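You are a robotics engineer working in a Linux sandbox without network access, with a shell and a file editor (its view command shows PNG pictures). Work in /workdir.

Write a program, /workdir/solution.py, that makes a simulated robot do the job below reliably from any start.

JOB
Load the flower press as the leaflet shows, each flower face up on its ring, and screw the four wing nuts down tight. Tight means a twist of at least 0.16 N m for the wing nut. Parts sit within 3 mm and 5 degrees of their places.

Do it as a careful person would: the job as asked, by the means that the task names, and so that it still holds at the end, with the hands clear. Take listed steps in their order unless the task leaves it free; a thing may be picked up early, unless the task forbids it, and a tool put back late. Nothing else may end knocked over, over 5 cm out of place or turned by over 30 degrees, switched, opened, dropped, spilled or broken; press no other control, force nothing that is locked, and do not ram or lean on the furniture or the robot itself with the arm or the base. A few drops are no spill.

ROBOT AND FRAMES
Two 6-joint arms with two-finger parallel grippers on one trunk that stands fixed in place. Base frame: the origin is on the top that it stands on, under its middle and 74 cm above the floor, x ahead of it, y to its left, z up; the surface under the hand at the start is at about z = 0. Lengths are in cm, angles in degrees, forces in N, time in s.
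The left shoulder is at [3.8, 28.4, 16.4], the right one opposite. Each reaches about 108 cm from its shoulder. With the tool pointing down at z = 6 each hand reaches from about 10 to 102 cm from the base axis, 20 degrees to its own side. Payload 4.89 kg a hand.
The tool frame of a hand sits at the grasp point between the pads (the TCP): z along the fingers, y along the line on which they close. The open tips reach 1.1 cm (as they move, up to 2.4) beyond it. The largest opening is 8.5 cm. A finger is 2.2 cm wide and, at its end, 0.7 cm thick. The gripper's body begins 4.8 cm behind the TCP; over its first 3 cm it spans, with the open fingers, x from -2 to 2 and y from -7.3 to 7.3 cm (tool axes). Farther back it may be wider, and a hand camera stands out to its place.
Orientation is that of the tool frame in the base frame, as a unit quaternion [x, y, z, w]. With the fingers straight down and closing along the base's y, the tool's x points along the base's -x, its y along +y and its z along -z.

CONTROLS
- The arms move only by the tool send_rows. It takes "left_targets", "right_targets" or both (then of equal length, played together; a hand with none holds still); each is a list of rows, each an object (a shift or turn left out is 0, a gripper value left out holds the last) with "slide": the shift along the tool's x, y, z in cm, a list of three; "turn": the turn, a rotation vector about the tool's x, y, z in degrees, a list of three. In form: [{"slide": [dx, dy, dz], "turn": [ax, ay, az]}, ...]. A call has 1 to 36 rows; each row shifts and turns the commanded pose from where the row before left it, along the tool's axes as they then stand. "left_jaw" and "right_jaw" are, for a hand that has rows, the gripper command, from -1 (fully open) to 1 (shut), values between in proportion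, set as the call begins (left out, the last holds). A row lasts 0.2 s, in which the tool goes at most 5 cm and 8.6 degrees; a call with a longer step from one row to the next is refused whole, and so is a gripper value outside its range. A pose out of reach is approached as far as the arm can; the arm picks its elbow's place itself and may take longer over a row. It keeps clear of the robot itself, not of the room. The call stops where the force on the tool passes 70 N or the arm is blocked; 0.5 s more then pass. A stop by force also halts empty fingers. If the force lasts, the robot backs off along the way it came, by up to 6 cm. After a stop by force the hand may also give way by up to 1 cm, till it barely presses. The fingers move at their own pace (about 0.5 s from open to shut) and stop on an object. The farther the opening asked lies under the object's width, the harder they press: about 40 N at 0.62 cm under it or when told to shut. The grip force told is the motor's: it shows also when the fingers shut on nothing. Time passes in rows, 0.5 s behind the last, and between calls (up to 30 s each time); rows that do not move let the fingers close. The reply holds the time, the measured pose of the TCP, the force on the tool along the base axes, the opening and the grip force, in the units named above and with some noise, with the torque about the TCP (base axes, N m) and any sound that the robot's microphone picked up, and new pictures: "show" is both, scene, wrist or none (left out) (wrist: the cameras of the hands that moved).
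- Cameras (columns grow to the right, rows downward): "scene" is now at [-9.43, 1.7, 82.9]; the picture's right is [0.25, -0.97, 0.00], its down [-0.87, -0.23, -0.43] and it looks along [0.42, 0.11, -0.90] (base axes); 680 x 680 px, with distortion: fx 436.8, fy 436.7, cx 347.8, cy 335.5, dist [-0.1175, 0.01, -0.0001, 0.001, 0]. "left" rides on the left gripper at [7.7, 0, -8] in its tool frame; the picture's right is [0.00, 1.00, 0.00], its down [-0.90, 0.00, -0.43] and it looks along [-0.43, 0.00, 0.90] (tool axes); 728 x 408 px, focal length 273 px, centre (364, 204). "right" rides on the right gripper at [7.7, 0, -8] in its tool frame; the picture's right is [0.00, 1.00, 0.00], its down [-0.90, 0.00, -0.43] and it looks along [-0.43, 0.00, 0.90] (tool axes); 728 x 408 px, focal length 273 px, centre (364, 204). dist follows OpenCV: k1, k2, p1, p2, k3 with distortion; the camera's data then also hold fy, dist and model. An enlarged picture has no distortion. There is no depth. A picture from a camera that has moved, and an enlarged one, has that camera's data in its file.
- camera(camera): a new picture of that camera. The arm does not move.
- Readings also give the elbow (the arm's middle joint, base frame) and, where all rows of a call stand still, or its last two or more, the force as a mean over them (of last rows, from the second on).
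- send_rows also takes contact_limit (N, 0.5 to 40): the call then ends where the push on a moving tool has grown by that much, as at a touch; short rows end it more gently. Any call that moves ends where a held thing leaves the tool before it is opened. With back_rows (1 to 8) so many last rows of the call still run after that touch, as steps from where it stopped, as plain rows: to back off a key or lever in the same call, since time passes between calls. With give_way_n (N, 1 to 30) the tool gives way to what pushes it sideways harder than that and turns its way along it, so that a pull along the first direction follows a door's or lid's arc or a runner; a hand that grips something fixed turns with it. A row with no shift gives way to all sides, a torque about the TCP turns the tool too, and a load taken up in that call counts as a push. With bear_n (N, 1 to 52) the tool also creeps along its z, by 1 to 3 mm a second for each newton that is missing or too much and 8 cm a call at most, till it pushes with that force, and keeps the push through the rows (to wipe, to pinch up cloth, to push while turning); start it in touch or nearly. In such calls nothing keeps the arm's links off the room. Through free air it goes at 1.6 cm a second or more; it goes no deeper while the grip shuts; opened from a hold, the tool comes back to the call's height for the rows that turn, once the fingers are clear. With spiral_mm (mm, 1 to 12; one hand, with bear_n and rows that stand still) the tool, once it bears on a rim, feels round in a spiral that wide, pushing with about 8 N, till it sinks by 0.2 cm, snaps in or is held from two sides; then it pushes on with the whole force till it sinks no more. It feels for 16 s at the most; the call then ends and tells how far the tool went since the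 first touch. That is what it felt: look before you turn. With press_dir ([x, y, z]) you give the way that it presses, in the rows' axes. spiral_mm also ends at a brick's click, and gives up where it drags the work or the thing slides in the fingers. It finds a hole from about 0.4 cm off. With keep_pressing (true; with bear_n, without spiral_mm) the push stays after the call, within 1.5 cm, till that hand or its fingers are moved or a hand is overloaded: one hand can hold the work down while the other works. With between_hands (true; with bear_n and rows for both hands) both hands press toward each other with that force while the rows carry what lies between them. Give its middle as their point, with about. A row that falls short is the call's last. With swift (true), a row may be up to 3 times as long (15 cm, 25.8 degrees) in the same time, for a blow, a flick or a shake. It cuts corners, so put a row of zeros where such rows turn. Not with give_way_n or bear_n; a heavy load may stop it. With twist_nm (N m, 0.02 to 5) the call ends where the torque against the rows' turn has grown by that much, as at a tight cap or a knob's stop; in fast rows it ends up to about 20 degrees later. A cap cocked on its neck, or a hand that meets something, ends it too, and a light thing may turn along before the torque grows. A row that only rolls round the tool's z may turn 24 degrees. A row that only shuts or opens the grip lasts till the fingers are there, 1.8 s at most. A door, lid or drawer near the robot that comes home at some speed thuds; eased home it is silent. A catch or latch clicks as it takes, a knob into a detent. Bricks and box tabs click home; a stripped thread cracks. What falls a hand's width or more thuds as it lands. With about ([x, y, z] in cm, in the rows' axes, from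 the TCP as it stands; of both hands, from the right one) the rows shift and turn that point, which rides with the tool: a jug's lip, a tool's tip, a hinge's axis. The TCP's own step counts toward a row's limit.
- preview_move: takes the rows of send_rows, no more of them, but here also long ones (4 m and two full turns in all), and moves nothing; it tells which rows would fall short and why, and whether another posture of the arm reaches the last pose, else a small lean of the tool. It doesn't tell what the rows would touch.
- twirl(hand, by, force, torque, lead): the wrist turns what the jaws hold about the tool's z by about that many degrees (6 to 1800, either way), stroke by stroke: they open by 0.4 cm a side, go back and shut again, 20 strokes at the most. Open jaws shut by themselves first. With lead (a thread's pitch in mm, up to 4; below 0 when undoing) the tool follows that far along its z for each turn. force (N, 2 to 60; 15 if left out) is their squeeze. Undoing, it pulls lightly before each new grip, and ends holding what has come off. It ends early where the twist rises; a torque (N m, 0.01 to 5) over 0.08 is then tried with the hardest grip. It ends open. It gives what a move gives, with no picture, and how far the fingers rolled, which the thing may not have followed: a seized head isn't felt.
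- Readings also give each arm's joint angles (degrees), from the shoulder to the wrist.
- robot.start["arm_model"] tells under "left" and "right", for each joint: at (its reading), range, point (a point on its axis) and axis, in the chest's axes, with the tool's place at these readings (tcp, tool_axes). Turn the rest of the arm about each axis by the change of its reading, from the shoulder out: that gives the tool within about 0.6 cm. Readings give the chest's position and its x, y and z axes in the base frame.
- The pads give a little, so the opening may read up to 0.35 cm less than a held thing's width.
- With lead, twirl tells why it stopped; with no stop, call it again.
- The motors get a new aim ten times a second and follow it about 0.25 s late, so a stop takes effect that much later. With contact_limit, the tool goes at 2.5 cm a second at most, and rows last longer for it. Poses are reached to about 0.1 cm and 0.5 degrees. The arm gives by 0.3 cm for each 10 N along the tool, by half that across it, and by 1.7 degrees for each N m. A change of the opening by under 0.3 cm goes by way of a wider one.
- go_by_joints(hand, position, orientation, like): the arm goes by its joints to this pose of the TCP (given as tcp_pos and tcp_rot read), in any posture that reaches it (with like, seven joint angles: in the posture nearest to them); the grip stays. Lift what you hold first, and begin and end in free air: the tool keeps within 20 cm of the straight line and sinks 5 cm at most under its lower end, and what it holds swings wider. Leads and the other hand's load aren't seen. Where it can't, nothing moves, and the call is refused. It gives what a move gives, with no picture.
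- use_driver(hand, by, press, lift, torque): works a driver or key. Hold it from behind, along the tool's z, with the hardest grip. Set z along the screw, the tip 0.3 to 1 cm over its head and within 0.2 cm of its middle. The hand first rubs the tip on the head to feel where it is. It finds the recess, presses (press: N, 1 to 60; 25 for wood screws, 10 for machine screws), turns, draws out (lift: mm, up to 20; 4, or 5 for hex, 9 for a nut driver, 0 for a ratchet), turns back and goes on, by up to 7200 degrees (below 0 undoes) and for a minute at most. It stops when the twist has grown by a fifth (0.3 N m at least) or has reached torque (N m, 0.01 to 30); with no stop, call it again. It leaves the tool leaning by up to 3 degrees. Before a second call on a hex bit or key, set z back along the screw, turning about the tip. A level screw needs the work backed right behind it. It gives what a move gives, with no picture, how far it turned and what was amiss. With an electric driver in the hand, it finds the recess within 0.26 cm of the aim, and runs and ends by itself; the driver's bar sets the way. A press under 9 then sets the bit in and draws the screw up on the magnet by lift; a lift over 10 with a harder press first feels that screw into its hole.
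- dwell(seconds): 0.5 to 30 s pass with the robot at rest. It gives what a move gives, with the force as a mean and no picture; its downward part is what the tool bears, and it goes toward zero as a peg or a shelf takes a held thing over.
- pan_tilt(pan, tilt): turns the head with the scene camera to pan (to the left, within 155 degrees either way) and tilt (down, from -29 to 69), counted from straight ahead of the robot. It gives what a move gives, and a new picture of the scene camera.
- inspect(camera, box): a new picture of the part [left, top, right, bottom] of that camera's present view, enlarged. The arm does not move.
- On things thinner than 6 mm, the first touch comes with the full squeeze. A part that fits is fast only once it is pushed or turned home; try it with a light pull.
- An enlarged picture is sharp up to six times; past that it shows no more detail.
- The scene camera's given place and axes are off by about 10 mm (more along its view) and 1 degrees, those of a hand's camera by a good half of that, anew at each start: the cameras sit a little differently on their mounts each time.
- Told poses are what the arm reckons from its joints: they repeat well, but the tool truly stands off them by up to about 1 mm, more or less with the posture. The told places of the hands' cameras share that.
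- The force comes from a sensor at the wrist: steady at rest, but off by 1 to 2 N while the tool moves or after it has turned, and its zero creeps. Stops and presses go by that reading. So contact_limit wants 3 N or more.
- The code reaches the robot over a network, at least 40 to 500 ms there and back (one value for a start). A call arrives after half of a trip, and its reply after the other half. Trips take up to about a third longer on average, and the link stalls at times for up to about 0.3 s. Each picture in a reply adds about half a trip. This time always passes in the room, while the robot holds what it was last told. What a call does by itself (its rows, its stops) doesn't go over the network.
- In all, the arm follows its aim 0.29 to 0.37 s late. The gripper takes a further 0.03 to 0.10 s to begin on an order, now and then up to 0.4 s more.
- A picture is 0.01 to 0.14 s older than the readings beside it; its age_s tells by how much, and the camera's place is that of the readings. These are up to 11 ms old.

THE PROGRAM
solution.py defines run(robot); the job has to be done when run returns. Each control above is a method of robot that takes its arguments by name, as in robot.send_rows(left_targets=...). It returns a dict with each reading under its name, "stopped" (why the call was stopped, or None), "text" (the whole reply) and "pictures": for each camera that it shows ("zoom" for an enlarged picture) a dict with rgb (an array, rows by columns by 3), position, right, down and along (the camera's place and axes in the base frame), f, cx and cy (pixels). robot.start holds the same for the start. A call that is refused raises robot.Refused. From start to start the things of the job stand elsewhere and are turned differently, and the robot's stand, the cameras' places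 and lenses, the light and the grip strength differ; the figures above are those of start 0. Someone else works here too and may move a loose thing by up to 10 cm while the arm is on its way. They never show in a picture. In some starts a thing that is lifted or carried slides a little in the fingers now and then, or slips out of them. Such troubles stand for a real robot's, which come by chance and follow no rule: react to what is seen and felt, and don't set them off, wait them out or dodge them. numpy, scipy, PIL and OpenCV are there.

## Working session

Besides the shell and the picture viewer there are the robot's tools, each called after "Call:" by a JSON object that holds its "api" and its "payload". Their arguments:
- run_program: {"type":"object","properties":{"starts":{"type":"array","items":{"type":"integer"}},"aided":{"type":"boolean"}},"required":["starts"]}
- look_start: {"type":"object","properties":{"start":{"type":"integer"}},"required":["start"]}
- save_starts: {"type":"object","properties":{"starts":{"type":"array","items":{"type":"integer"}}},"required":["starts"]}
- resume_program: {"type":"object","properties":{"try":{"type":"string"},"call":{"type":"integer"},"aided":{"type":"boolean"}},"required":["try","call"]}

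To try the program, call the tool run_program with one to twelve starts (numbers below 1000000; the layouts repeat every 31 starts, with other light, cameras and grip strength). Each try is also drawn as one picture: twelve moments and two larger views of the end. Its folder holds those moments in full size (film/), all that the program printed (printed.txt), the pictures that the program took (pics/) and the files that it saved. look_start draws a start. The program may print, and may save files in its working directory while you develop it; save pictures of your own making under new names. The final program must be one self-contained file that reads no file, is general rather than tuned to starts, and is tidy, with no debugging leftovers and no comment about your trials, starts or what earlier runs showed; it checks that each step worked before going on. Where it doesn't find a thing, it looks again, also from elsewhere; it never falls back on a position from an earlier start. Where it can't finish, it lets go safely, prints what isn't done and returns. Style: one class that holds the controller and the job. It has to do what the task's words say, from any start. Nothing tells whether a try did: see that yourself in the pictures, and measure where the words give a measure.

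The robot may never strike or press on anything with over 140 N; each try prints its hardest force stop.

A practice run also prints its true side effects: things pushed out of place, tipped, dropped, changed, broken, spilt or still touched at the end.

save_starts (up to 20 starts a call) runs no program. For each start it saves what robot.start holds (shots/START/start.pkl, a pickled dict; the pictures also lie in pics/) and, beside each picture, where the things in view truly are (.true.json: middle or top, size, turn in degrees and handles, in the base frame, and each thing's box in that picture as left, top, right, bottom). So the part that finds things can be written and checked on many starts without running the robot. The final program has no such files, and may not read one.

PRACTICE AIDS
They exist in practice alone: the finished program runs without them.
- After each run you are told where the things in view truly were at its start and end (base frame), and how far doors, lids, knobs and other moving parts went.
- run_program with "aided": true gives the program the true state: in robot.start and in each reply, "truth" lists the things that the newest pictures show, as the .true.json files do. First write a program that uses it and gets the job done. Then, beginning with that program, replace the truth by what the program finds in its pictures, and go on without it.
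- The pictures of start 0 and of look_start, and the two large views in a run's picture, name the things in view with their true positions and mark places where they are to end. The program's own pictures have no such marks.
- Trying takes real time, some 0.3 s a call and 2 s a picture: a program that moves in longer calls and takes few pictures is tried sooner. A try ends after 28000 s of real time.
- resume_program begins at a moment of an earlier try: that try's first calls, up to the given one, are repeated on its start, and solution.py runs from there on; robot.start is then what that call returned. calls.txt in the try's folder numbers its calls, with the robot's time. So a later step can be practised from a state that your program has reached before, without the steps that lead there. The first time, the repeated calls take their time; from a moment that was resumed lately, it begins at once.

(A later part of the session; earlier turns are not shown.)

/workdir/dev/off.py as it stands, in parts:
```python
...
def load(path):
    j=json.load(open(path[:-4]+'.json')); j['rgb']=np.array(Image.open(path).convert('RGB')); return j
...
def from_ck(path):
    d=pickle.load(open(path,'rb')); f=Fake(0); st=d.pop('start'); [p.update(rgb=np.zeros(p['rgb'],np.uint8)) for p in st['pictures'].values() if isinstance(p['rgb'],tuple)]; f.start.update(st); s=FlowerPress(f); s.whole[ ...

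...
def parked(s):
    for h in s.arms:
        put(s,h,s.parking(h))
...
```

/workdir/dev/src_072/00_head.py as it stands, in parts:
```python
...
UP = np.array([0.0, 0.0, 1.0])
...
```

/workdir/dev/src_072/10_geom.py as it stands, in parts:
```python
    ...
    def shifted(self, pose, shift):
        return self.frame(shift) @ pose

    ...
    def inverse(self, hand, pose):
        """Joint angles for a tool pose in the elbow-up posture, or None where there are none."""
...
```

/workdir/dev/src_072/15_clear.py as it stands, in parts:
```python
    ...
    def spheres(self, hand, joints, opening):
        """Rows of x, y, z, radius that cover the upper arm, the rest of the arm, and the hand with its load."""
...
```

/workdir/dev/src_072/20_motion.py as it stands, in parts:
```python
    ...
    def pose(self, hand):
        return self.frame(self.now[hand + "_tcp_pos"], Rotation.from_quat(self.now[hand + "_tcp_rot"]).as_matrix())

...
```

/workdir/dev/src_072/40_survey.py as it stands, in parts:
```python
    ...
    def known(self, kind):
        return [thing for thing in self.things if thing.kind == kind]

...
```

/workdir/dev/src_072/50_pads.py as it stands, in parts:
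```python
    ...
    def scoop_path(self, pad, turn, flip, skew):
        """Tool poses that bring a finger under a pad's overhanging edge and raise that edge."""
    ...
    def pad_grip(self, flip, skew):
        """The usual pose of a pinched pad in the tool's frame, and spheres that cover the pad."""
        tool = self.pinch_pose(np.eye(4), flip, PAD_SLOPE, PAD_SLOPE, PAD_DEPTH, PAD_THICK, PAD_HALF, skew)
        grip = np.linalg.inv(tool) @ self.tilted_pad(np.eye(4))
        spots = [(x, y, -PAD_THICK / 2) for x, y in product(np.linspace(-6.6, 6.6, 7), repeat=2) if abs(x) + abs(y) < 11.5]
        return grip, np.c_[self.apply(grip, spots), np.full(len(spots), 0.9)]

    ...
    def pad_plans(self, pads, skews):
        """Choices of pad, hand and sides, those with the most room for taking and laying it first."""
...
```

View /tmp/m.png

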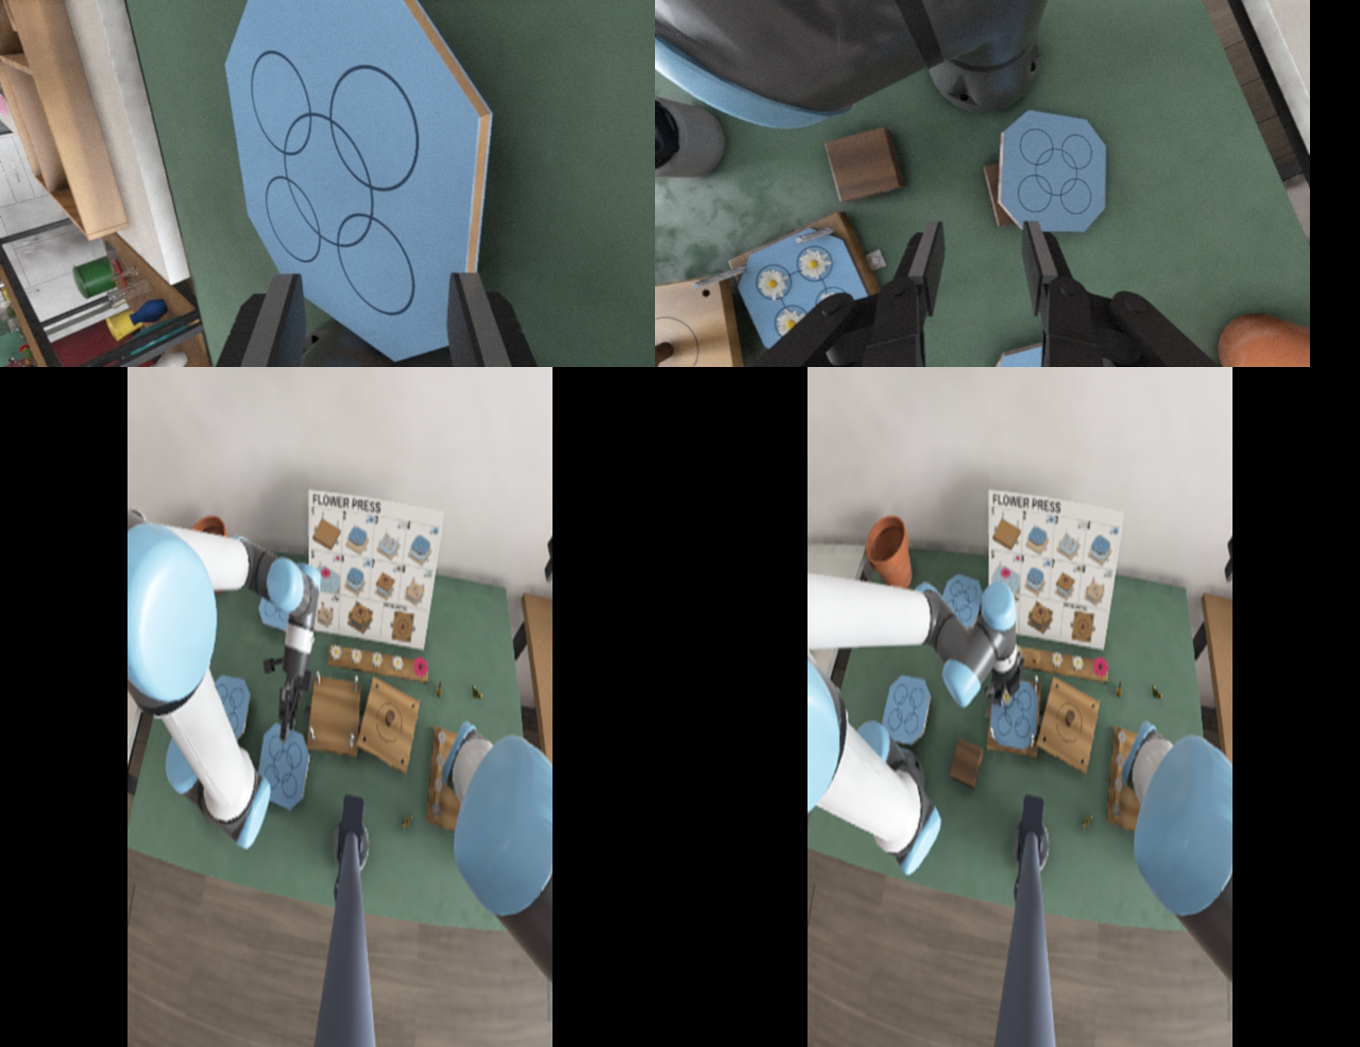

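```bash
cd /workdir && sed -n 63,100p src/10_geom.py; cat > /tmp/o.py <<'EOF'
exec(open('dev/bench.py').read())
s=from_ck(glob.glob('runs/072_start27/ck_s4*')[0]); parked(s); s.swing=0
pad=[p for p in s.known('pad') if p.pose[0,3]<30][0]
for pl in s.pad_plans(s.known('pad'),(0,))[:8]: print(round(pl.merit,2),pl.hand,pl.pad.pose[:2,3],pl.flip,pl.turn)
path=s.scoop_path(pad.pose,90,-1,0); grip,load=s.pad_grip(-1,0)
s.load['left']=load
for p in (path[-2],path[-1],s.shifted(path[-1],4*UP)):
    j=s.inverse('left',p); upper,arm,tool=s.spheres('left',j,0.7); P=tool[-len(load):]
    d=np.linalg.norm(P[:,None,:3]-upper[None,:,:3],axis=2)-upper[None,:,3]-0.9
    a,b=np.unravel_index(d.argmin(),d.shape); print(p[:3,3],j,'upper',d.min().round(2),P[a],upper[b])
    d=np.linalg.norm(P[:,None,:3]-arm[None,:,:3],axis=2)-arm[None,:,3]-0.9
    a,b=np.unravel_index(d.argmin(),d.shape); print('   arm',d.min().round(2),P[a],arm[b], 'foot',(np.hypot(*(P[:,:2]-s.arms['left'].points[0][:2]).T)).min())
print(s.arms['left'].points)
EOF
python3 /tmp/o.py; grep -h "plan .* left \[2[0-5]\.[0-9]* *4" runs/0{5[7-9],6*,7*}_*/log.txt | cut -c1-90 | head -20; python3 -c "
from PIL import Image
im=Image.open('/workdir/runs/072_start27/film/08_288s.png'); print(im.size); w,h=im.size; im.crop((0,h//4,w*3//4,h*3//4)).resize((w*3//2,h)).save('/tmp/m.png')"
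```

```text
    # ---------------------------------------------------------- kinematics

    def read_arm(self, hand):
        model = self.robot.start["arm_model"][hand]
        real = [i for i, axis in enumerate(model["axis"]) if any(axis)]
        chest = self.frame(self.now["chest position"], np.array(self.now["chest axes"]).T)
        axes = np.array(model["axis"])[real] @ chest[:3, :3].T
        axes /= np.linalg.norm(axes, axis=1, keepdims=True)
        points = self.apply(chest, np.array(model["point"])[real])
        tool_axes = Rotation.from_matrix(np.array(model["tool_axes"]).T).as_matrix()
        tool = chest @ self.frame(model["tcp"], tool_axes)
        wrist = points[5] + axes[5] * (axes[5] @ (points[4] - points[5]))
        elbow_cap = points[2] + axes[1] * (axes[1] @ (points[1] - points[2]))
        outward = (points[4] - points[3]) / np.linalg.norm(points[4] - points[3])
        onward = (wrist - points[4]) / np.linalg.norm(wrist - points[4])
        links = [(0, points[0], points[1] + 0.1 * (points[1] - points[0]), 6.5),
                 (1, points[1], elbow_cap, 6.0), (2, points[2], points[3], 4.5),
                 (3, points[3] - 4 * outward, points[4], 4.2), (4, points[4] - 4 * onward, wrist, 4.2),
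                 (5, wrist - 4 * tool[:3, 2], tool[:3, 3] - 11.5 * tool[:3, 2], 4.0)]
        return SimpleNamespace(real=real, at=np.array(model["at"])[real], axes=axes, points=points, tool=tool,
                               limits=np.array(model["range"])[real], wrist=wrist, links=links)

    def joints(self, hand):
        return np.array(self.now[hand + "_joint angles"], float)[self.arms[hand].real]

    def winding(self, hand, joints=None):
        """The angle of the wrist's last joint, counted the way that the tool turns about its own z."""
        arm = self.arms[hand]
        return (self.joints(hand) if joints is None else joints)[5] * np.sign(arm.axes[5] @ arm.tool[:3, 2])

    def link_moves(self, hand, joints):
        arm, move, moves = self.arms[hand], np.eye(4), []
        for axis, point, turn in zip(arm.axes, arm.points, joints - arm.at):
            rotation = self.spin(axis, turn)
            move = move @ self.frame(point - rotation @ point, rotation)
            moves.append(move)
        return moves

0.43 left [21.68 44.01] -1 90
0.43 left [21.68 44.01] 1 90
0.09 left [21.68 44.01] -1 180
0.09 left [21.68 44.01] 1 180
-1.17 left [21.68 44.01] 1 90
-1.34 left [21.68 44.01] 1 180
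-2.15 left [21.68 44.01] -1 180
-2.31 left [21.68 44.01] -1 90
[21.58 39.27  8.46] [  28.52   -9.44  152.52  105.71  139.61 -134.92] upper 6.03 [15.06 42.66  6.51  0.9 ] [ 6.   42.   16.41  6.5 ]
   arm 8.2 [21.61 40.64  7.65  0.9 ] [21.38 29.41 14.39  4.  ] foot 9.079328183332809
[21.56 38.27 12.46] [  30.54  -15.79  147.45   92.48  138.36 -132.51] upper 3.39 [15.03 41.66 10.51  0.9 ] [ 6.   42.   16.41  6.5 ]
   arm 8.2 [21.59 39.64 11.65  0.9 ] [21.36 28.41 18.39  4.  ] foot 9.040554693817633
[21.56 38.27 16.46] [  30.54  -21.48  143.37   82.7   138.36 -132.51] upper 1.84 [15.03 41.66 14.51  0.9 ] [ 6.   42.   16.41  6.5 ]
   arm 8.2 [21.59 39.64 15.65  0.9 ] [21.36 28.41 22.39  4.  ] foot 9.040554693817638
[[ 6.   42.   16.41]
 [-0.55 29.85 16.41]
 [18.83 34.28 56.2 ]
 [53.33 15.67 56.2 ]
 [47.3   4.49 56.2 ]
 [56.1  -0.25 46.2 ]]
[148s #101] plan 1.27 left [24.84 52.74] -1 180 -179.925
[140s #101] plan 1.337 left [20.47 26.21] -1 180 -179.896
[290s #241] plan 1.185 left [23.64 30.69] 1 0 -179.946
[497s #387] plan 0.319 left [22.14 45.46] -1 180 -90.091
[340s #271] plan 1.243 left [22.47 48.84] 1 180 179.993
[125s #101] plan 1.361 left [20.74 29.64] -1 90 -179.933
[283s #245] plan 1.234 left [24.46 50.96] 1 180 -89.933
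[273s #242] plan 1.192 left [23.64 46.2 ] -1 90 -179.964
[384s #283] plan 1.235 left [24.44 50.95] 1 180 -90.009
[289s #280] plan 1.248 left [25.66 46.13] 1 90 179.938
[363s #247] plan 1.192 left [23.48 46.15] -1 90 -179.963
[394s #302] plan 1.249 left [25.79 45.95] 1 90 179.927
[128s #101] plan 0.662 left [25.41 30.59] -1 180 -179.972
[119s #101] plan 1.279 left [25.47 31.21] -1 180 -179.993
[503s #428] plan 1.261 left [24.46 53.53] -1 180 179.963
[298s #249] plan 1.263 left [20.14 53.97] -1 90 -179.956
[116s #101] plan 1.246 left [25.48 31.18] -1 180 -179.991
[127s #101] plan 0.754 left [25.4  30.57] -1 180 -179.834 skew 32
[283s #245] plan 0.438 left [21.68 44.01] -1 90 -179.97 skew 0
[269s #248] plan 1.285 left [24.09 42.33] -1 180 179.961 skew 0
(640, 400)
```

View /tmp/m.png

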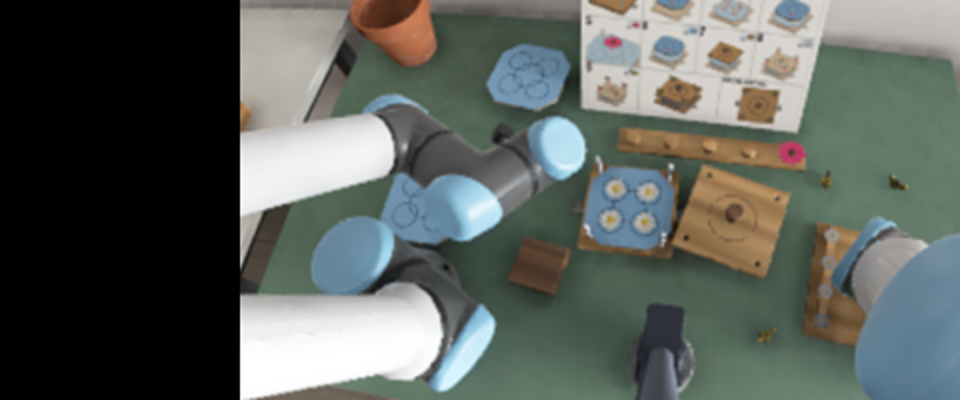

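```bash
cd /workdir; ls; ls src dev; wc src/*.py; ls runs | tail -15
```

```text
__pycache__
dev
pics
runs
shots
solution.py
src
start0
dev:
b1.py
b2.py
b3.py
b4.py
b5.py
b6.py
b7.py
b8.py
b9.py
bench.py
e1.py
e10.py
e11.py
e12.py
e13.py
e14.py
e15.py
e16.py
e17.py
e18.py
e19.py
e2.py
e20.py
e21.py
e3.py
e4.py
e5.py
e6.py
e60.py
e61.py
e7.py
e70.py
e71.py
e72.py
e73.py
e74.py
e8.py
e80.py
e81.py
e82.py
e83.py
e9.py
ed.py
final.py
full.py
hooks.py
lib.py
m1.py
m2.py
m3.py
mk.sh
mont.py
o1.py
o10.py
o11.py
o12.py
o13.py
o14.py
o15.py
o2.py
o20.py
o21.py
o22.py
o3.py
o4.py
o5.py
o6.py
o7.py
o8.py
o9.py
off.py
pm.py
res.py
solution_058.py
solution_060.py
src_052
src_057
src_058
src_060
src_066
src_068
src_072
t1.py
vis.py
which.py

src:
00_head.py
10_geom.py
15_clear.py
20_motion.py
30_vision.py
35_find.py
40_survey.py
50_pads.py
55_pick.py
60_board.py
65_bolts.py
80_job.py
   116    897   5947 src/00_head.py
   138    754   6824 src/10_geom.py
   196   1302  10986 src/15_clear.py
    96    500   4654 src/20_motion.py
   208   1290  11912 src/30_vision.py
   172   1109   9937 src/35_find.py
   219   1200  11355 src/40_survey.py
   178   1247  11339 src/50_pads.py
   358   2534  22107 src/55_pick.py
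    42    273   2486 src/60_board.py
   143    902   8509 src/65_bolts.py
    88    394   4443 src/80_job.py
  1954  12402 110499 total
070_start25
071_start16
071_start22
071_start25
072_start26
072_start27
072_start28
072_start29
072_start30
072_start49
072_start50
072_start51
072_start52
072_start53
072_start54
```

```bash
cd /workdir; cat src/00_head.py src/10_geom.py src/15_clear.py src/20_motion.py
```

```text
"""Loads the flower press: pad, daisies, pad, gerbera, pad, top board, washers, wing nuts."""
from collections import namedtuple
from contextlib import suppress
from functools import partial
from itertools import combinations, islice, product, takewhile
from types import SimpleNamespace

import cv2
import numpy as np
from scipy import ndimage
from scipy.optimize import least_squares
from scipy.spatial.transform import Rotation

UP = np.array([0.0, 0.0, 1.0])
ORIGIN = (0.0, 0.0, 0.0)
NO_LOAD = np.zeros((0, 4))
OTHER = {"left": "right", "right": "left"}
CORNERS = ((1, 1), (1, -1), (-1, -1), (-1, 1))
CROSSWISE = ((1, 1), (-1, -1), (1, -1), (-1, 1))

# Sizes of the parts, in cm.
BASE_HALF, BASE_TOP, BEVEL = 8.0, 1.8, 0.13
BOLT_OFFSET, BOLT_TOP, BOLT_TIP_RADIUS = 6.2, 7.7, 0.3
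BLOCK_HALF, BLOCK_TOP = 4.5, 2.5
PAD_HALF, PAD_SIDE_HALF, PAD_THICK = 7.4, 4.2, 0.7
RING_OFFSET, RING_RADIUS, MIDDLE_RING_RADIUS = 2.915, 2.245, 2.955
BOARD_HALF, BOARD_THICK, BOARD_RING_RADIUS = 8.0, 1.2, 4.09
FLOWER_THICK, HEART_HEIGHT, FLOWER_TOP = 0.5, 0.3, 2.3
WASHER_RADIUS, WASHER_HOLE, WASHER_THICK, WASHER_TOP, WASHER_SPACING = 1.2, 0.42, 0.2, 2.0, 5.0
BOSS_HEIGHT, BOSS_RADIUS, BOSS_FOOT_RADIUS, BORE_RADIUS, THREAD_PITCH = 1.0, 0.72, 0.84, 0.43, 0.125
WING_OUTLINE = ((0.7, -0.7), (1.35, -0.48), (1.87, 0.42), (1.72, 0.9), (1.45, 1.08), (1.05, 0.97), (0.6, 0.03))
WING_THICK = 0.26
POT_RADIUS, POT_TOP = 7.0, 13.0
LEAFLET_HALF, LEAFLET_LENGTH, LEAFLET_SLOPE = 21.0, 33.0, 54.0

# Parts that are gripped from above: their width between the fingers, how far under that the fingers are told
# to go, the force in N that a gentle grip must reach, how far the finger tips reach below the face that is
# measured, that face's height above the part's foot, how far above that face the fingers bear, and the
# heights that the part may lie on.
Grip = namedtuple("Grip", "width squeeze gentle depth face bearing rests")
GRIPS = {
    "daisy": Grip(4.0, 0.11, 0.45, 0.5, HEART_HEIGHT, 0, (2.0, 0, 1.0)),
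    "gerbera": Grip(5.44, 0.11, 0.45, 0.5, HEART_HEIGHT, 0, (2.0, 0, 1.0)),
    "board": Grip(3.0, 3.0, 0, -0.6, BOARD_THICK, 0, (BLOCK_TOP, 0)),
    "washer": Grip(2.4, 0.15, 2.3, 0.85, WASHER_THICK, 0, (1.8, 0, 0.8)),
    "nut": Grip(1.5, 0.8, 0, 0.8, BOSS_HEIGHT, -0.4, (0, 0.8)),
    "wings": Grip(3.8, 0.65, 0, 0.75, BOSS_HEIGHT, 0.42, (0, 0.8)),
}
FINGER_HALF, FLOWER_LEEWAY = 1.1, 0.23
# The seeming shift that tells of a slide in the fingers, and how far a part that misses a bolt sinks on its tip.
SLIDE_SHOWS, TIP_TAPER = 0.14, 0.15
# How far the idle arm may be swung outward, and how far a hand may lean to reach in beside an arm's foot.
SWINGS, LEANS = (0, 90, 145), (0, -20, -35, -50, -62)
# How far a hand may lean either way to stand a nut up.
RIGHTING_LEANS = (-70, 20)
# The distance from an arm's foot at which its elbow is neither straight nor folded.
EASY_REACH = 50.0
# Pinching a pad: the openings of the fingers, how far they reach over its edge, and its slope in degrees.
SCOOP_OPENING, LOWER_OPENING, PAD_DEPTH, PAD_SLOPE = 4.0, 2.8, 1.6, 31.0
# How far off square the fingers may cross a pad's edge.
PAD_SKEWS = ((0,), (20, -20), (32, -32))
# Turning a wing nut: the two openings of the fingers, the wrist angle at which a stroke ends, and the twist in N m.
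ASTRIDE_WINGS, CLEAR_OF_WINGS, STROKE_END, AIMED_TWIST = 2.1, 4.8, 100, 0.24
TRIES = 6

# The room that each thing takes: middles and half sizes of boxes, from the middle of its upper face.
BOXES = {
    "stack": [((0, 0, -3), (8, 8, 3))],
    "bolts": [((6.2 * x, 6.2 * y, 3), (0.4, 0.4, 2.9)) for x, y in CORNERS],
    "pad": [((0, 0, -2), half) for half in ((7.4, 4.2, 2), (4.2, 7.4, 2), (6.2, 6.2, 2))],
    "block": [((0, 0, -2), (4.5, 4.5, 2))],
    "board": [((0, 0, -2), (8, 8, 2)), ((0, 0, 1.5), (1.5, 1.5, 1.5))],
    "daisy": [((0, 0, -1.5), (2, 2, 1.5))],
    "gerbera": [((0, 0, -1.5), (2.7, 2.7, 1.5))],
    "washer": [((0, 0, -1), (1.2, 1.2, 1))],
    "nut": [((0, 0, 0), (1.9, 0.9, 1.5))],
    "lid": [((0, 0, 1.5), (1.5, 1.5, 1.5))],
    "fitted nut": [((0, 0, 0), (1.9, 1.9, 1.2))],
    "pot": [((0, 0, -6), half) for half in ((7.5, 3.2, 8), (3.2, 7.5, 8), (5.8, 5.8, 8))],
    "leaflet": [((16.5, 0, -1), (17.5, 22, 1.5))],
    "wall": [((20, 0, 0), (20, 200, 200))],
}

# Colours are log(red / green) and log(blue / green).
TABLE_COLOUR = (-0.21, -0.16)
LIGHTER, GREENER = (1, 1, 1), (-1, 1, 0)
# Which of x, y, z and the turns about them a fit may change.
LEVEL, FLOATING, TIPPING, FREE = [0, 1, 5], [0, 1, 2, 5], [0, 1, 3, 4], [0, 1, 2, 3, 4, 5]


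class FlowerPress:
    """Controller and job. Poses are 4x4 matrices in the base frame, in cm."""

    def __init__(self, robot):
        self.robot = robot
        self.now = dict(robot.start)
        self.arms = {hand: self.read_arm(hand) for hand in ("left", "right")}
        self.things, self.rail_places, self.failed_grips = [], [], []
        self.press = {}
        self.stack = self.bolts = self.rail = self.held = None
        self.level = BASE_TOP
        self.pad_shift = np.eye(4)
        self.busy, self.swing = "left", 0
        self.load = {hand: NO_LOAD for hand in self.arms}
        pictures = robot.start["pictures"]
        self.mounts = {hand: np.linalg.inv(self.pose(hand)) @ self.told_pose(pictures[hand]) for hand in self.arms}
        self.corrections = {camera: np.eye(4) for camera in pictures}
        self.offsets = {camera: np.zeros(3) for camera in pictures}
        self.gains = {camera: np.ones(3) for camera in pictures}
        for camera, picture in pictures.items():
            self.balance_colours(camera, picture)
        self.whole = {camera: self.view(camera, picture) for camera, picture in pictures.items()}
        self.models = self.make_models()
        self.finders = {"pad": self.find_pads, "board": self.find_boards, "daisy": self.find_daisies,
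                        "gerbera": self.find_gerberas, "washer": self.find_washers, "nut": self.find_nuts}

    # ------------------------------------------------------------ geometry

    @staticmethod
    def frame(position=(0, 0, 0), rotation=None):
        pose = np.eye(4)
        pose[:3, 3] = position
        if rotation is not None:
            pose[:3, :3] = rotation
        return pose

    @staticmethod
    def spin(axis, degrees):
        return cv2.Rodrigues(np.asarray(axis, float) * np.radians(degrees))[0]

    @staticmethod
    def apply(pose, points):
        return np.asarray(points, float) @ pose[:3, :3].T + pose[:3, 3]

    @staticmethod
    def wrap(angle, period=360.0):
        return (angle + period / 2) % period - period / 2

    @staticmethod
    def yaw_of(pose):
        return np.degrees(np.arctan2(pose[1, 0], pose[0, 0]))

    @staticmethod
    def angle_about(axis, start, end):
        start, end = start - axis * (axis @ start), end - axis * (axis @ end)
        return np.degrees(np.arctan2(axis @ np.cross(start, end), start @ end))

    @staticmethod
    def gap(start, end):
        """Distance and angle from one pose to another."""
        turn = Rotation.from_matrix(start[:3, :3].T @ end[:3, :3]).magnitude()
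        return np.linalg.norm(end[:3, 3] - start[:3, 3]), np.degrees(turn)

    @staticmethod
    def coordinates(pose):
        """Position, and rotation vector in degrees."""
        return np.r_[pose[:3, 3], Rotation.from_matrix(pose[:3, :3]).as_rotvec(degrees=True)]

    def flat(self, position, yaw=0.0):
        return self.frame(position, self.spin(UP, yaw))

    def shifted(self, pose, shift):
        return self.frame(shift) @ pose

    def pointing_down(self, position, yaw=0.0, lean=0.0):
        """Tool pose with the fingers down; the camera looks toward yaw, more so with lean."""
        return self.frame(position, self.spin(UP, yaw) @ self.spin((0, 1, 0), 180 - lean))

    def between(self, start, end, share):
        turn = Rotation.from_matrix(start[:3, :3].T @ end[:3, :3]).as_rotvec()
        return self.frame(start[:3, 3] + share * (end[:3, 3] - start[:3, 3]),
                          start[:3, :3] @ cv2.Rodrigues(turn * share)[0])

    @staticmethod
    def tip_reach(opening):
        """How far the finger tips stand beyond the TCP."""
        return 2.4 - 0.93 * (5.715 - np.sqrt(5.715 ** 2 - (opening / 2 - 0.5) ** 2))

    # ---------------------------------------------------------- kinematics

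    def read_arm(self, hand):
        model = self.robot.start["arm_model"][hand]
        real = [i for i, axis in enumerate(model["axis"]) if any(axis)]
        chest = self.frame(self.now["chest position"], np.array(self.now["chest axes"]).T)
        axes = np.array(model["axis"])[real] @ chest[:3, :3].T
        axes /= np.linalg.norm(axes, axis=1, keepdims=True)
        points = self.apply(chest, np.array(model["point"])[real])
        tool_axes = Rotation.from_matrix(np.array(model["tool_axes"]).T).as_matrix()
        tool = chest @ self.frame(model["tcp"], tool_axes)
        wrist = points[5] + axes[5] * (axes[5] @ (points[4] - points[5]))
        elbow_cap = points[2] + axes[1] * (axes[1] @ (points[1] - points[2]))
        outward = (points[4] - points[3]) / np.linalg.norm(points[4] - points[3])
        onward = (wrist - points[4]) / np.linalg.norm(wrist - points[4])
        links = [(0, points[0], points[1] + 0.1 * (points[1] - points[0]), 6.5),
                 (1, points[1], elbow_cap, 6.0), (2, points[2], points[3], 4.5),
                 (3, points[3] - 4 * outward, points[4], 4.2), (4, points[4] - 4 * onward, wrist, 4.2),
                 (5, wrist - 4 * tool[:3, 2], tool[:3, 3] - 11.5 * tool[:3, 2], 4.0)]
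        return SimpleNamespace(real=real, at=np.array(model["at"])[real], axes=axes, points=points, tool=tool,
                               limits=np.array(model["range"])[real], wrist=wrist, links=links)

    def joints(self, hand):
        return np.array(self.now[hand + "_joint angles"], float)[self.arms[hand].real]

    def winding(self, hand, joints=None):
        """The angle of the wrist's last joint, counted the way that the tool turns about its own z."""
        arm = self.arms[hand]
        return (self.joints(hand) if joints is None else joints)[5] * np.sign(arm.axes[5] @ arm.tool[:3, 2])

    def link_moves(self, hand, joints):
        arm, move, moves = self.arms[hand], np.eye(4), []
        for axis, point, turn in zip(arm.axes, arm.points, joints - arm.at):
            rotation = self.spin(axis, turn)
            move = move @ self.frame(point - rotation @ point, rotation)
            moves.append(move)
        return moves

    def forward(self, hand, joints):
        return self.link_moves(hand, joints)[-1] @ self.arms[hand].tool

    def inverse(self, hand, pose):
        """Joint angles for a tool pose in the elbow-up posture, or None where there are none."""
        arm = self.arms[hand]
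        foot, normal = arm.points[0], arm.axes[1]
        move = pose @ np.linalg.inv(arm.tool)
        wrist = self.apply(move, arm.wrist) - foot
        offset, radius = (arm.wrist - foot) @ normal, np.hypot(*wrist[:2])
        if radius < abs(offset) + 2.5:
            return None
        pan = self.angle_about(UP, normal, wrist) + np.degrees(np.arccos(offset / radius))
        rotation = self.spin(UP, -pan) @ move[:3, :3]
        roll_axis = rotation @ arm.axes[5]
        if abs(roll_axis @ normal) > 0.96:
            return None
        pitch = self.angle_about(normal, np.cross(normal, arm.axes[5]), np.cross(normal, roll_axis))
        pitched = self.spin(normal, pitch)
        swing = self.angle_about(pitched @ arm.axes[4], pitched @ arm.axes[5], roll_axis)
        swung = pitched @ self.spin(arm.axes[4], swing)
        roll = self.angle_about(roll_axis, swung @ arm.tool[:3, 0], rotation @ arm.tool[:3, 0])
        end = foot + self.spin(UP, -pan) @ wrist + pitched @ (arm.points[3] - arm.wrist)
        upper, fore, span = (v - normal * (v @ normal) for v in (
            arm.points[2] - arm.points[1], arm.points[3] - arm.points[2], end - arm.points[1]))
        cosine = (span @ span - upper @ upper - fore @ fore) / (2 * np.linalg.norm(upper) * np.linalg.norm(fore))
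        if abs(cosine) > 0.97:
            return None
        bent = self.angle_about(normal, upper, fore)
        bend = np.sign(bent) * np.degrees(np.arccos(cosine)) - bent
        lift = self.angle_about(normal, upper + self.spin(normal, bend) @ fore, span)
        turns = np.array([pan * arm.axes[0][2], lift, bend * np.sign(arm.axes[2] @ normal),
                          (pitch - lift - bend) * np.sign(arm.axes[3] @ normal), swing, roll])
        middle = arm.limits.mean(axis=1)
        joints = middle + self.wrap(arm.at + turns - middle)
        inside = (joints > arm.limits[:, 0] + 4) & (joints < arm.limits[:, 1] - 4)
        return joints if inside.all() else None

    # ----------------------------------------------------------- clearance

    def boxes(self, ignore):
        """Moves into the frames of the things' boxes, and the boxes' half sizes."""
        boxes = [(np.linalg.inv(thing.pose @ self.frame(middle)), half) for thing in self.things
                 if not any(thing is other for other in ignore) for middle, half in BOXES[thing.kind]]
        boxes.append((self.frame((0, 0, 50)), (200, 200, 50 - 3 * any(other == "table" for other in ignore))))
        return [np.array(part) for part in zip(*boxes)]

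    def spheres(self, hand, joints, opening):
        """Rows of x, y, z, radius that cover the upper arm, the rest of the arm, and the hand with its load."""
        arm, moves, parts = self.arms[hand], self.link_moves(hand, joints), []
        for link, start, end, radius in arm.links:
            points = np.linspace(start, end, int(np.linalg.norm(end - start) / 3) + 2)
            parts.append(np.c_[self.apply(moves[link], points), np.full(len(points), radius)])
        half = opening / 2
        tool = [(0, 0, -7.5, 2.8), (7.7, 0, -8.5, 2.4), (5, 0, -10.5, 2.0)]
        for side in (-1, 1):
            tool += [(0, side * (4.5 + opening / 10), -6.5, 2.0), (0, side * (half + 1.2), -3.0, 1.5),
                     (0, side * (half + 0.3), self.tip_reach(opening) - 1.2, 1.1)]
        tool = np.vstack([tool, self.load[hand]])
        tool[:, :3] = self.apply(moves[-1] @ arm.tool, tool[:, :3])
        return np.vstack(parts[:2]), np.vstack(parts[2:]), tool

    @staticmethod
    def sphere_gap(first, second):
        distance = np.linalg.norm(first[:, None, :3] - second[None, :, :3], axis=2)
        return (distance - first[:, None, 3] - second[None, :, 3]).min()

    def gauge(self, hand, opening=None, ignore=()):
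        """A function that gives, for an arm's joint angles, the least gap between it and all else.

        ignore holds things to leave out; with "table" that too, and with "parked" the other arm counts as parked.
        """
        opening = self.width(hand) if opening is None else opening
        other = OTHER[hand]
        parked = any(item == "parked" for item in ignore)
        posture = self.inverse(other, self.parking(other)) if parked else self.joints(other)
        feet = np.array([(*arm.points[0][:2], z, 6.5) for arm in self.arms.values() for z in range(1, 18, 4)])
        mast = np.vstack([np.linspace((0, 0, 10, 2.2), (-14, 0, 80, 2.2), 24), (0, 0, 1, 5.5), (0, 0, 9, 5), (-7, 0, 10, 3)])
        mast[:, :3] = self.apply(self.flat(ORIGIN, self.now["head pan, tilt"][0]), mast[:, :3])
        others = np.vstack([*self.spheres(other, posture, self.width(other)), mast])
        into, halves = self.boxes(ignore)

        def room(joints):
            upper, arm, tool = self.spheres(hand, joints, opening)
            moving, own = np.vstack([arm, tool]), np.vstack([feet, upper])
            out = np.abs(moving[:, :3] @ into[:, :3, :3].transpose(0, 2, 1) + into[:, None, :3, 3]) - halves[:, None]
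            distance = np.linalg.norm(np.maximum(out, 0), axis=2) + np.minimum(out.max(axis=2), 0)
            return min(self.sphere_gap(np.vstack([upper, moving]), others) - 1.5, self.sphere_gap(arm[-12:], own) - 0.5,
                       self.sphere_gap(tool, own) - 1.8, (distance - moving[:, 3]).min())

        return room

    def postures(self, hand, poses):
        """Joint angles along a run of poses, or None if the arm can't follow them."""
        postures = []
        for pose in poses:
            joints = self.inverse(hand, pose)
            if joints is None or (postures and np.abs(joints - postures[-1]).max() > 45):
                return None
            postures.append(joints)
        return postures

    def clearance(self, hand, poses, opening=None, ignore=(), give_up=-np.inf):
        """Least gap between the arm and all else over a run of poses; -inf if it can't follow them."""
        postures, least = self.postures(hand, poses), np.inf
        if postures is None:
            return -np.inf
        for gap in map(self.gauge(hand, opening, ignore), postures):
            least = min(least, gap)
            if least <= give_up:
                break
        return least

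    def slack(self, hand, pose):
        """How far the elbow and the wrist are from their ends at a pose, on about the scale of a gap in cm."""
        joints, (low, high) = self.inverse(hand, pose), self.arms[hand].limits.T
        return min((joints[2] - low[2] - 14) / 8, (high[2] - joints[2] - 5) / 2, (high[5] - abs(joints[5]) - 6) / 10)

    def line(self, *poses):
        """Poses at short steps along straight lines through the given ones."""
        steps = [poses[0]]
        for start, end in zip(poses, poses[1:]):
            distance, angle = self.gap(start, end)
            count = int(max(distance / 3, angle / 7)) + 1
            steps += [self.between(start, end, (i + 1) / count) for i in range(count)]
        return steps

    def joint_steps(self, hand, first, last):
        """Joint angles at short, even steps from one posture to another."""
        distance = self.gap(self.forward(hand, first), self.forward(hand, last))[0]
        return list(np.linspace(first, last, int(max(np.abs(last - first).max() / 6, distance / 3.5)) + 2))

    def sweep(self, hand, start, end, postures=None):
        """Poses from one to another through the given postures, or with all joints turning evenly."""
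        first, last = self.inverse(hand, start), self.inverse(hand, end)
        if first is None or last is None:
            return [start, end]
        postures = postures or self.joint_steps(hand, first, last)
        errors = [np.linalg.inv(self.forward(hand, joints)) @ pose for joints, pose in ((first, start), (last, end))]
        return [self.forward(hand, joints) @ self.between(*errors, share)
                for joints, share in zip(postures, np.linspace(0, 1, len(postures)))]

    def explore(self, hand, ends, roomy):
        """Postures from one end to the other, found by growing a random tree from each until they meet; or None."""
        random = np.random.default_rng(0)

        def free(joints):
            again = self.inverse(hand, self.forward(hand, joints))
            return again is not None and np.abs(again - joints).max() < 3 and roomy(joints)

        def grow(tree, target):
            branch = tree[np.argmin([np.abs(branch[-1] - target).sum() for branch in tree])]
            for joints in takewhile(free, self.joint_steps(hand, branch[-1], target)[1:]):
                branch = branch + [joints]
                tree.append(branch)
            return branch

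        trees = [[[end]] for end in ends]
        for turn in range(150):
            tip = grow(trees[turn % 2], ends[0] + random.random() * (ends[1] - ends[0]) + random.normal(0, 30, 6))[-1]
            if np.allclose(grow(trees[1 - turn % 2], tip)[-1], tip):
                way = grow(trees[0], tip) + grow(trees[1], tip)[::-1]
                for _ in range(25):
                    first, last = np.sort(random.choice(len(way), 2, replace=False))
                    shortcut = self.joint_steps(hand, way[first], way[last])
                    if len(shortcut) <= last - first and all(map(free, shortcut)):
                        way[first:last + 1] = shortcut
                return way
        return None

    def detours(self, hand, start, goal):
        """Runs of poses from start to goal, from the most direct to the highest and widest."""
        foot = self.arms[hand].points[0]
        for wide, height in sorted(product((0, 10, 20), (0, 14, 20, 27, 36)), key=sum):
            first, last = (self.shifted(pose, UP * max(0, height - pose[2, 3])) for pose in (start, goal))
            for way in (self.line, partial(self.sweep, hand)):
                middle = way(first, last)
                if wide:
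                    halfway = middle[len(middle) // 2]
                    outward = (halfway[:3, 3] - foot) * (1, 1, 0)
                    halfway = self.shifted(halfway, outward * wide / np.linalg.norm(outward))
                    middle = way(first, halfway) + way(halfway, last)[1:]
                yield self.line(start, first)[:-1] + middle + self.line(last, goal)[1:]

    def routes(self, hand, start, goal, opening=None, ignore=()):
        """Clear runs of poses from start to goal: the plain ones with ample room, a winding one, then tight ones."""
        room, ends = self.gauge(hand, opening, ignore), [self.inverse(hand, pose) for pose in (start, goal)]
        if any(end is None for end in ends):
            return
        gaps = [room(end) for end in ends]

        def free(wanted, joints):
            """Near an end that has less room than is wanted, that much will do."""
            pose = self.forward(hand, joints)
            away = [np.dot(self.gap(pose, end), (1, 1 / 8)) for end in (start, goal)]
            return room(joints) > min(wanted, *(gap - 0.3 + max(0, far - 3) / 4 for gap, far in zip(gaps, away)))

        def plain(wanted):
            for poses in self.detours(hand, start, goal):
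                postures = self.postures(hand, poses)
                if postures and all(free(wanted, joints) for joints in postures):
                    yield poses

        yield from plain(1.5)
        winding = self.explore(hand, ends, partial(free, 1.5))
        if winding:
            yield self.sweep(hand, start, goal, winding)
        yield from plain(0.2)

    def in_reach(self, hand, poses):
        """Whether the robot itself finds that the arm can go through these poses from where it stands."""
        turns = [sum(np.multiply(self.gap(*pair), (1, 0.5))) for pair in zip(poses, poses[1:])]
        kept = list(range(len(poses)))
        while len(kept) > 36:
            kept.pop(1 + int(np.argmin([sum(turns[before:after]) for before, after in zip(kept, kept[2:])])))
        rows = self.rows(self.pose(hand), [poses[index] for index in kept], np.inf, np.inf)
        try:
            text = self.call("preview_move", **{hand + "_targets": rows})["text"]
        except self.robot.Refused:
            return False
        if "fall short" in text: self.debug("preview", hand, poses[-1][:3, 3], text[28:110])
        return "fall short" not in text

    def way_to(self, hand, goal, *onward, opening=None):
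        """A clear route to goal that the arm can follow, and follow on from there; or None."""
        routes = islice(self.routes(hand, self.pose(hand), goal, opening), 1 if onward else 5)
        return next((poses for poses in routes if self.in_reach(hand, poses[1:] + list(onward))), None)

    def in_view(self, hand, pose, point):
        """How far the arm at a pose stays from the head camera's line of sight to a point."""
        camera = self.whole["scene"].told[:3, 3]
        sight = np.c_[np.linspace(point, camera, 30)[4:], np.zeros(26)]
        return self.sphere_gap(sight, np.vstack(self.spheres(hand, self.inverse(hand, pose), 1.0)[:2]))

    # -------------------------------------------------------------- motion

    @staticmethod
    def require(condition, trouble):
        if not condition:
            raise RuntimeError(trouble)

    def call(self, control, **arguments):
        reply = getattr(self.robot, control)(**arguments)
        self.now.update(reply)
        return reply

    def pose(self, hand):
        return self.frame(self.now[hand + "_tcp_pos"], Rotation.from_quat(self.now[hand + "_tcp_rot"]).as_matrix())

    def width(self, hand):
        return self.now[hand + "_width"]

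    def rows(self, start, poses, step, swing):
        rows = []
        for end in poses:
            distance, angle = self.gap(start, end)
            count = int(max(1, np.ceil(distance / step), np.ceil(angle / swing)))
            last = start
            for i in range(1, count + 1):
                pose = self.between(start, end, i / count)
                change = np.linalg.inv(last) @ pose
                turn = Rotation.from_matrix(change[:3, :3]).as_rotvec(degrees=True)
                rows.append({"slide": change[:3, 3].tolist(), "turn": turn.tolist()})
                last = pose
            start = end
        return rows

    def move(self, hand, *poses, step=3.0, swing=8.0, opening=None, **options):
        """Takes the tool along straight lines through the poses; returns why it stopped, if it did."""
        rows = self.rows(self.pose(hand), poses, step, swing)
        if opening is not None:
            options[hand + "_jaw"] = self.jaw_value(opening)
        for first in range(0, len(rows), 36):
            stopped = self.call("send_rows", **{hand + "_targets": rows[first:first + 36]}, **options)["stopped"]
            if stopped:
                return stopped
        return None

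    @staticmethod
    def jaw_value(opening):
        return float(np.clip(1 - opening / 4.25, -1, 1))

    def set_jaws(self, hand, opening):
        for _ in range(3):
            reply = self.call("send_rows", **{hand + "_targets": [{}], hand + "_jaw": self.jaw_value(opening)})
            if not reply["stopped"]:
                break
        return self.width(hand)

    def roll(self, hand, degrees, step=23.0, **options):
        """Turns the tool about its own axis; clockwise for a tool that points down."""
        count = int(np.ceil(abs(degrees) / step))
        row = {"turn": [0, 0, float(degrees / count)]}
        return self.call("send_rows", **{hand + "_targets": [row] * count}, **options)["stopped"]

    def slide(self, hand, shift, step=1.0, **options):
        """Shifts the commanded pose along the base axes and leaves its orientation alone."""
        count = int(np.clip(np.ceil(np.linalg.norm(shift) / step), 1, 36))
        row = {"slide": (self.pose(hand)[:3, :3].T @ np.asarray(shift, float) / count).tolist()}
        return self.call("send_rows", **{hand + "_targets": [row] * count}, **options)["stopped"]

    def settle(self, hand, position, within=0.04, tries=5):
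        """Nudges the TCP until it stands at position; the joints stick a little."""
        for _ in range(tries):
            error = np.asarray(position) - self.pose(hand)[:3, 3]
            if np.linalg.norm(error * (1, 1, 0.5)) <= within:
                return
            self.slide(hand, 0.8 * error)

    def travel(self, hand, goal, opening=None):
        """Goes to a pose in free air by a clear route."""
        for _ in range(3):
            poses = self.way_to(hand, goal, opening=max(self.width(hand), opening or 0))
            self.require(poses, f"the {hand} hand has no clear way to {goal[:3, 3].round()}")
            self.busy = hand
            kept = [pose for last, pose in zip(poses, poses[1:]) if max(self.gap(last, pose)) > 0.01] or [goal]
            easy = self.by_the_tips() and self.held.hand == hand
            stopped = self.move(hand, *kept, step=1.5 if easy else 4.5, swing=4 if easy else 8.4, opening=opening)
            distance, angle = self.gap(self.pose(hand), goal)
            if not stopped and distance < 1.0 and angle < 3:
                return
            if stopped and not ("left the tool" in stopped and self.still_held(hand)):
                break
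        raise RuntimeError(f"the {hand} hand did not get to {goal[:3, 3].round()}: {stopped or 'it fell short'}")

    def viewpoint(self, hand, position, yaw, slant):
        """Tool pose that puts the camera at a position, looking down and slant degrees toward yaw."""
        axes = self.spin(UP, yaw) @ self.spin((0, 1, 0), 180 - slant) @ self.spin(UP, 90)
        return self.frame(position, axes) @ np.linalg.inv(self.mounts[hand] @ self.corrections[hand])
```

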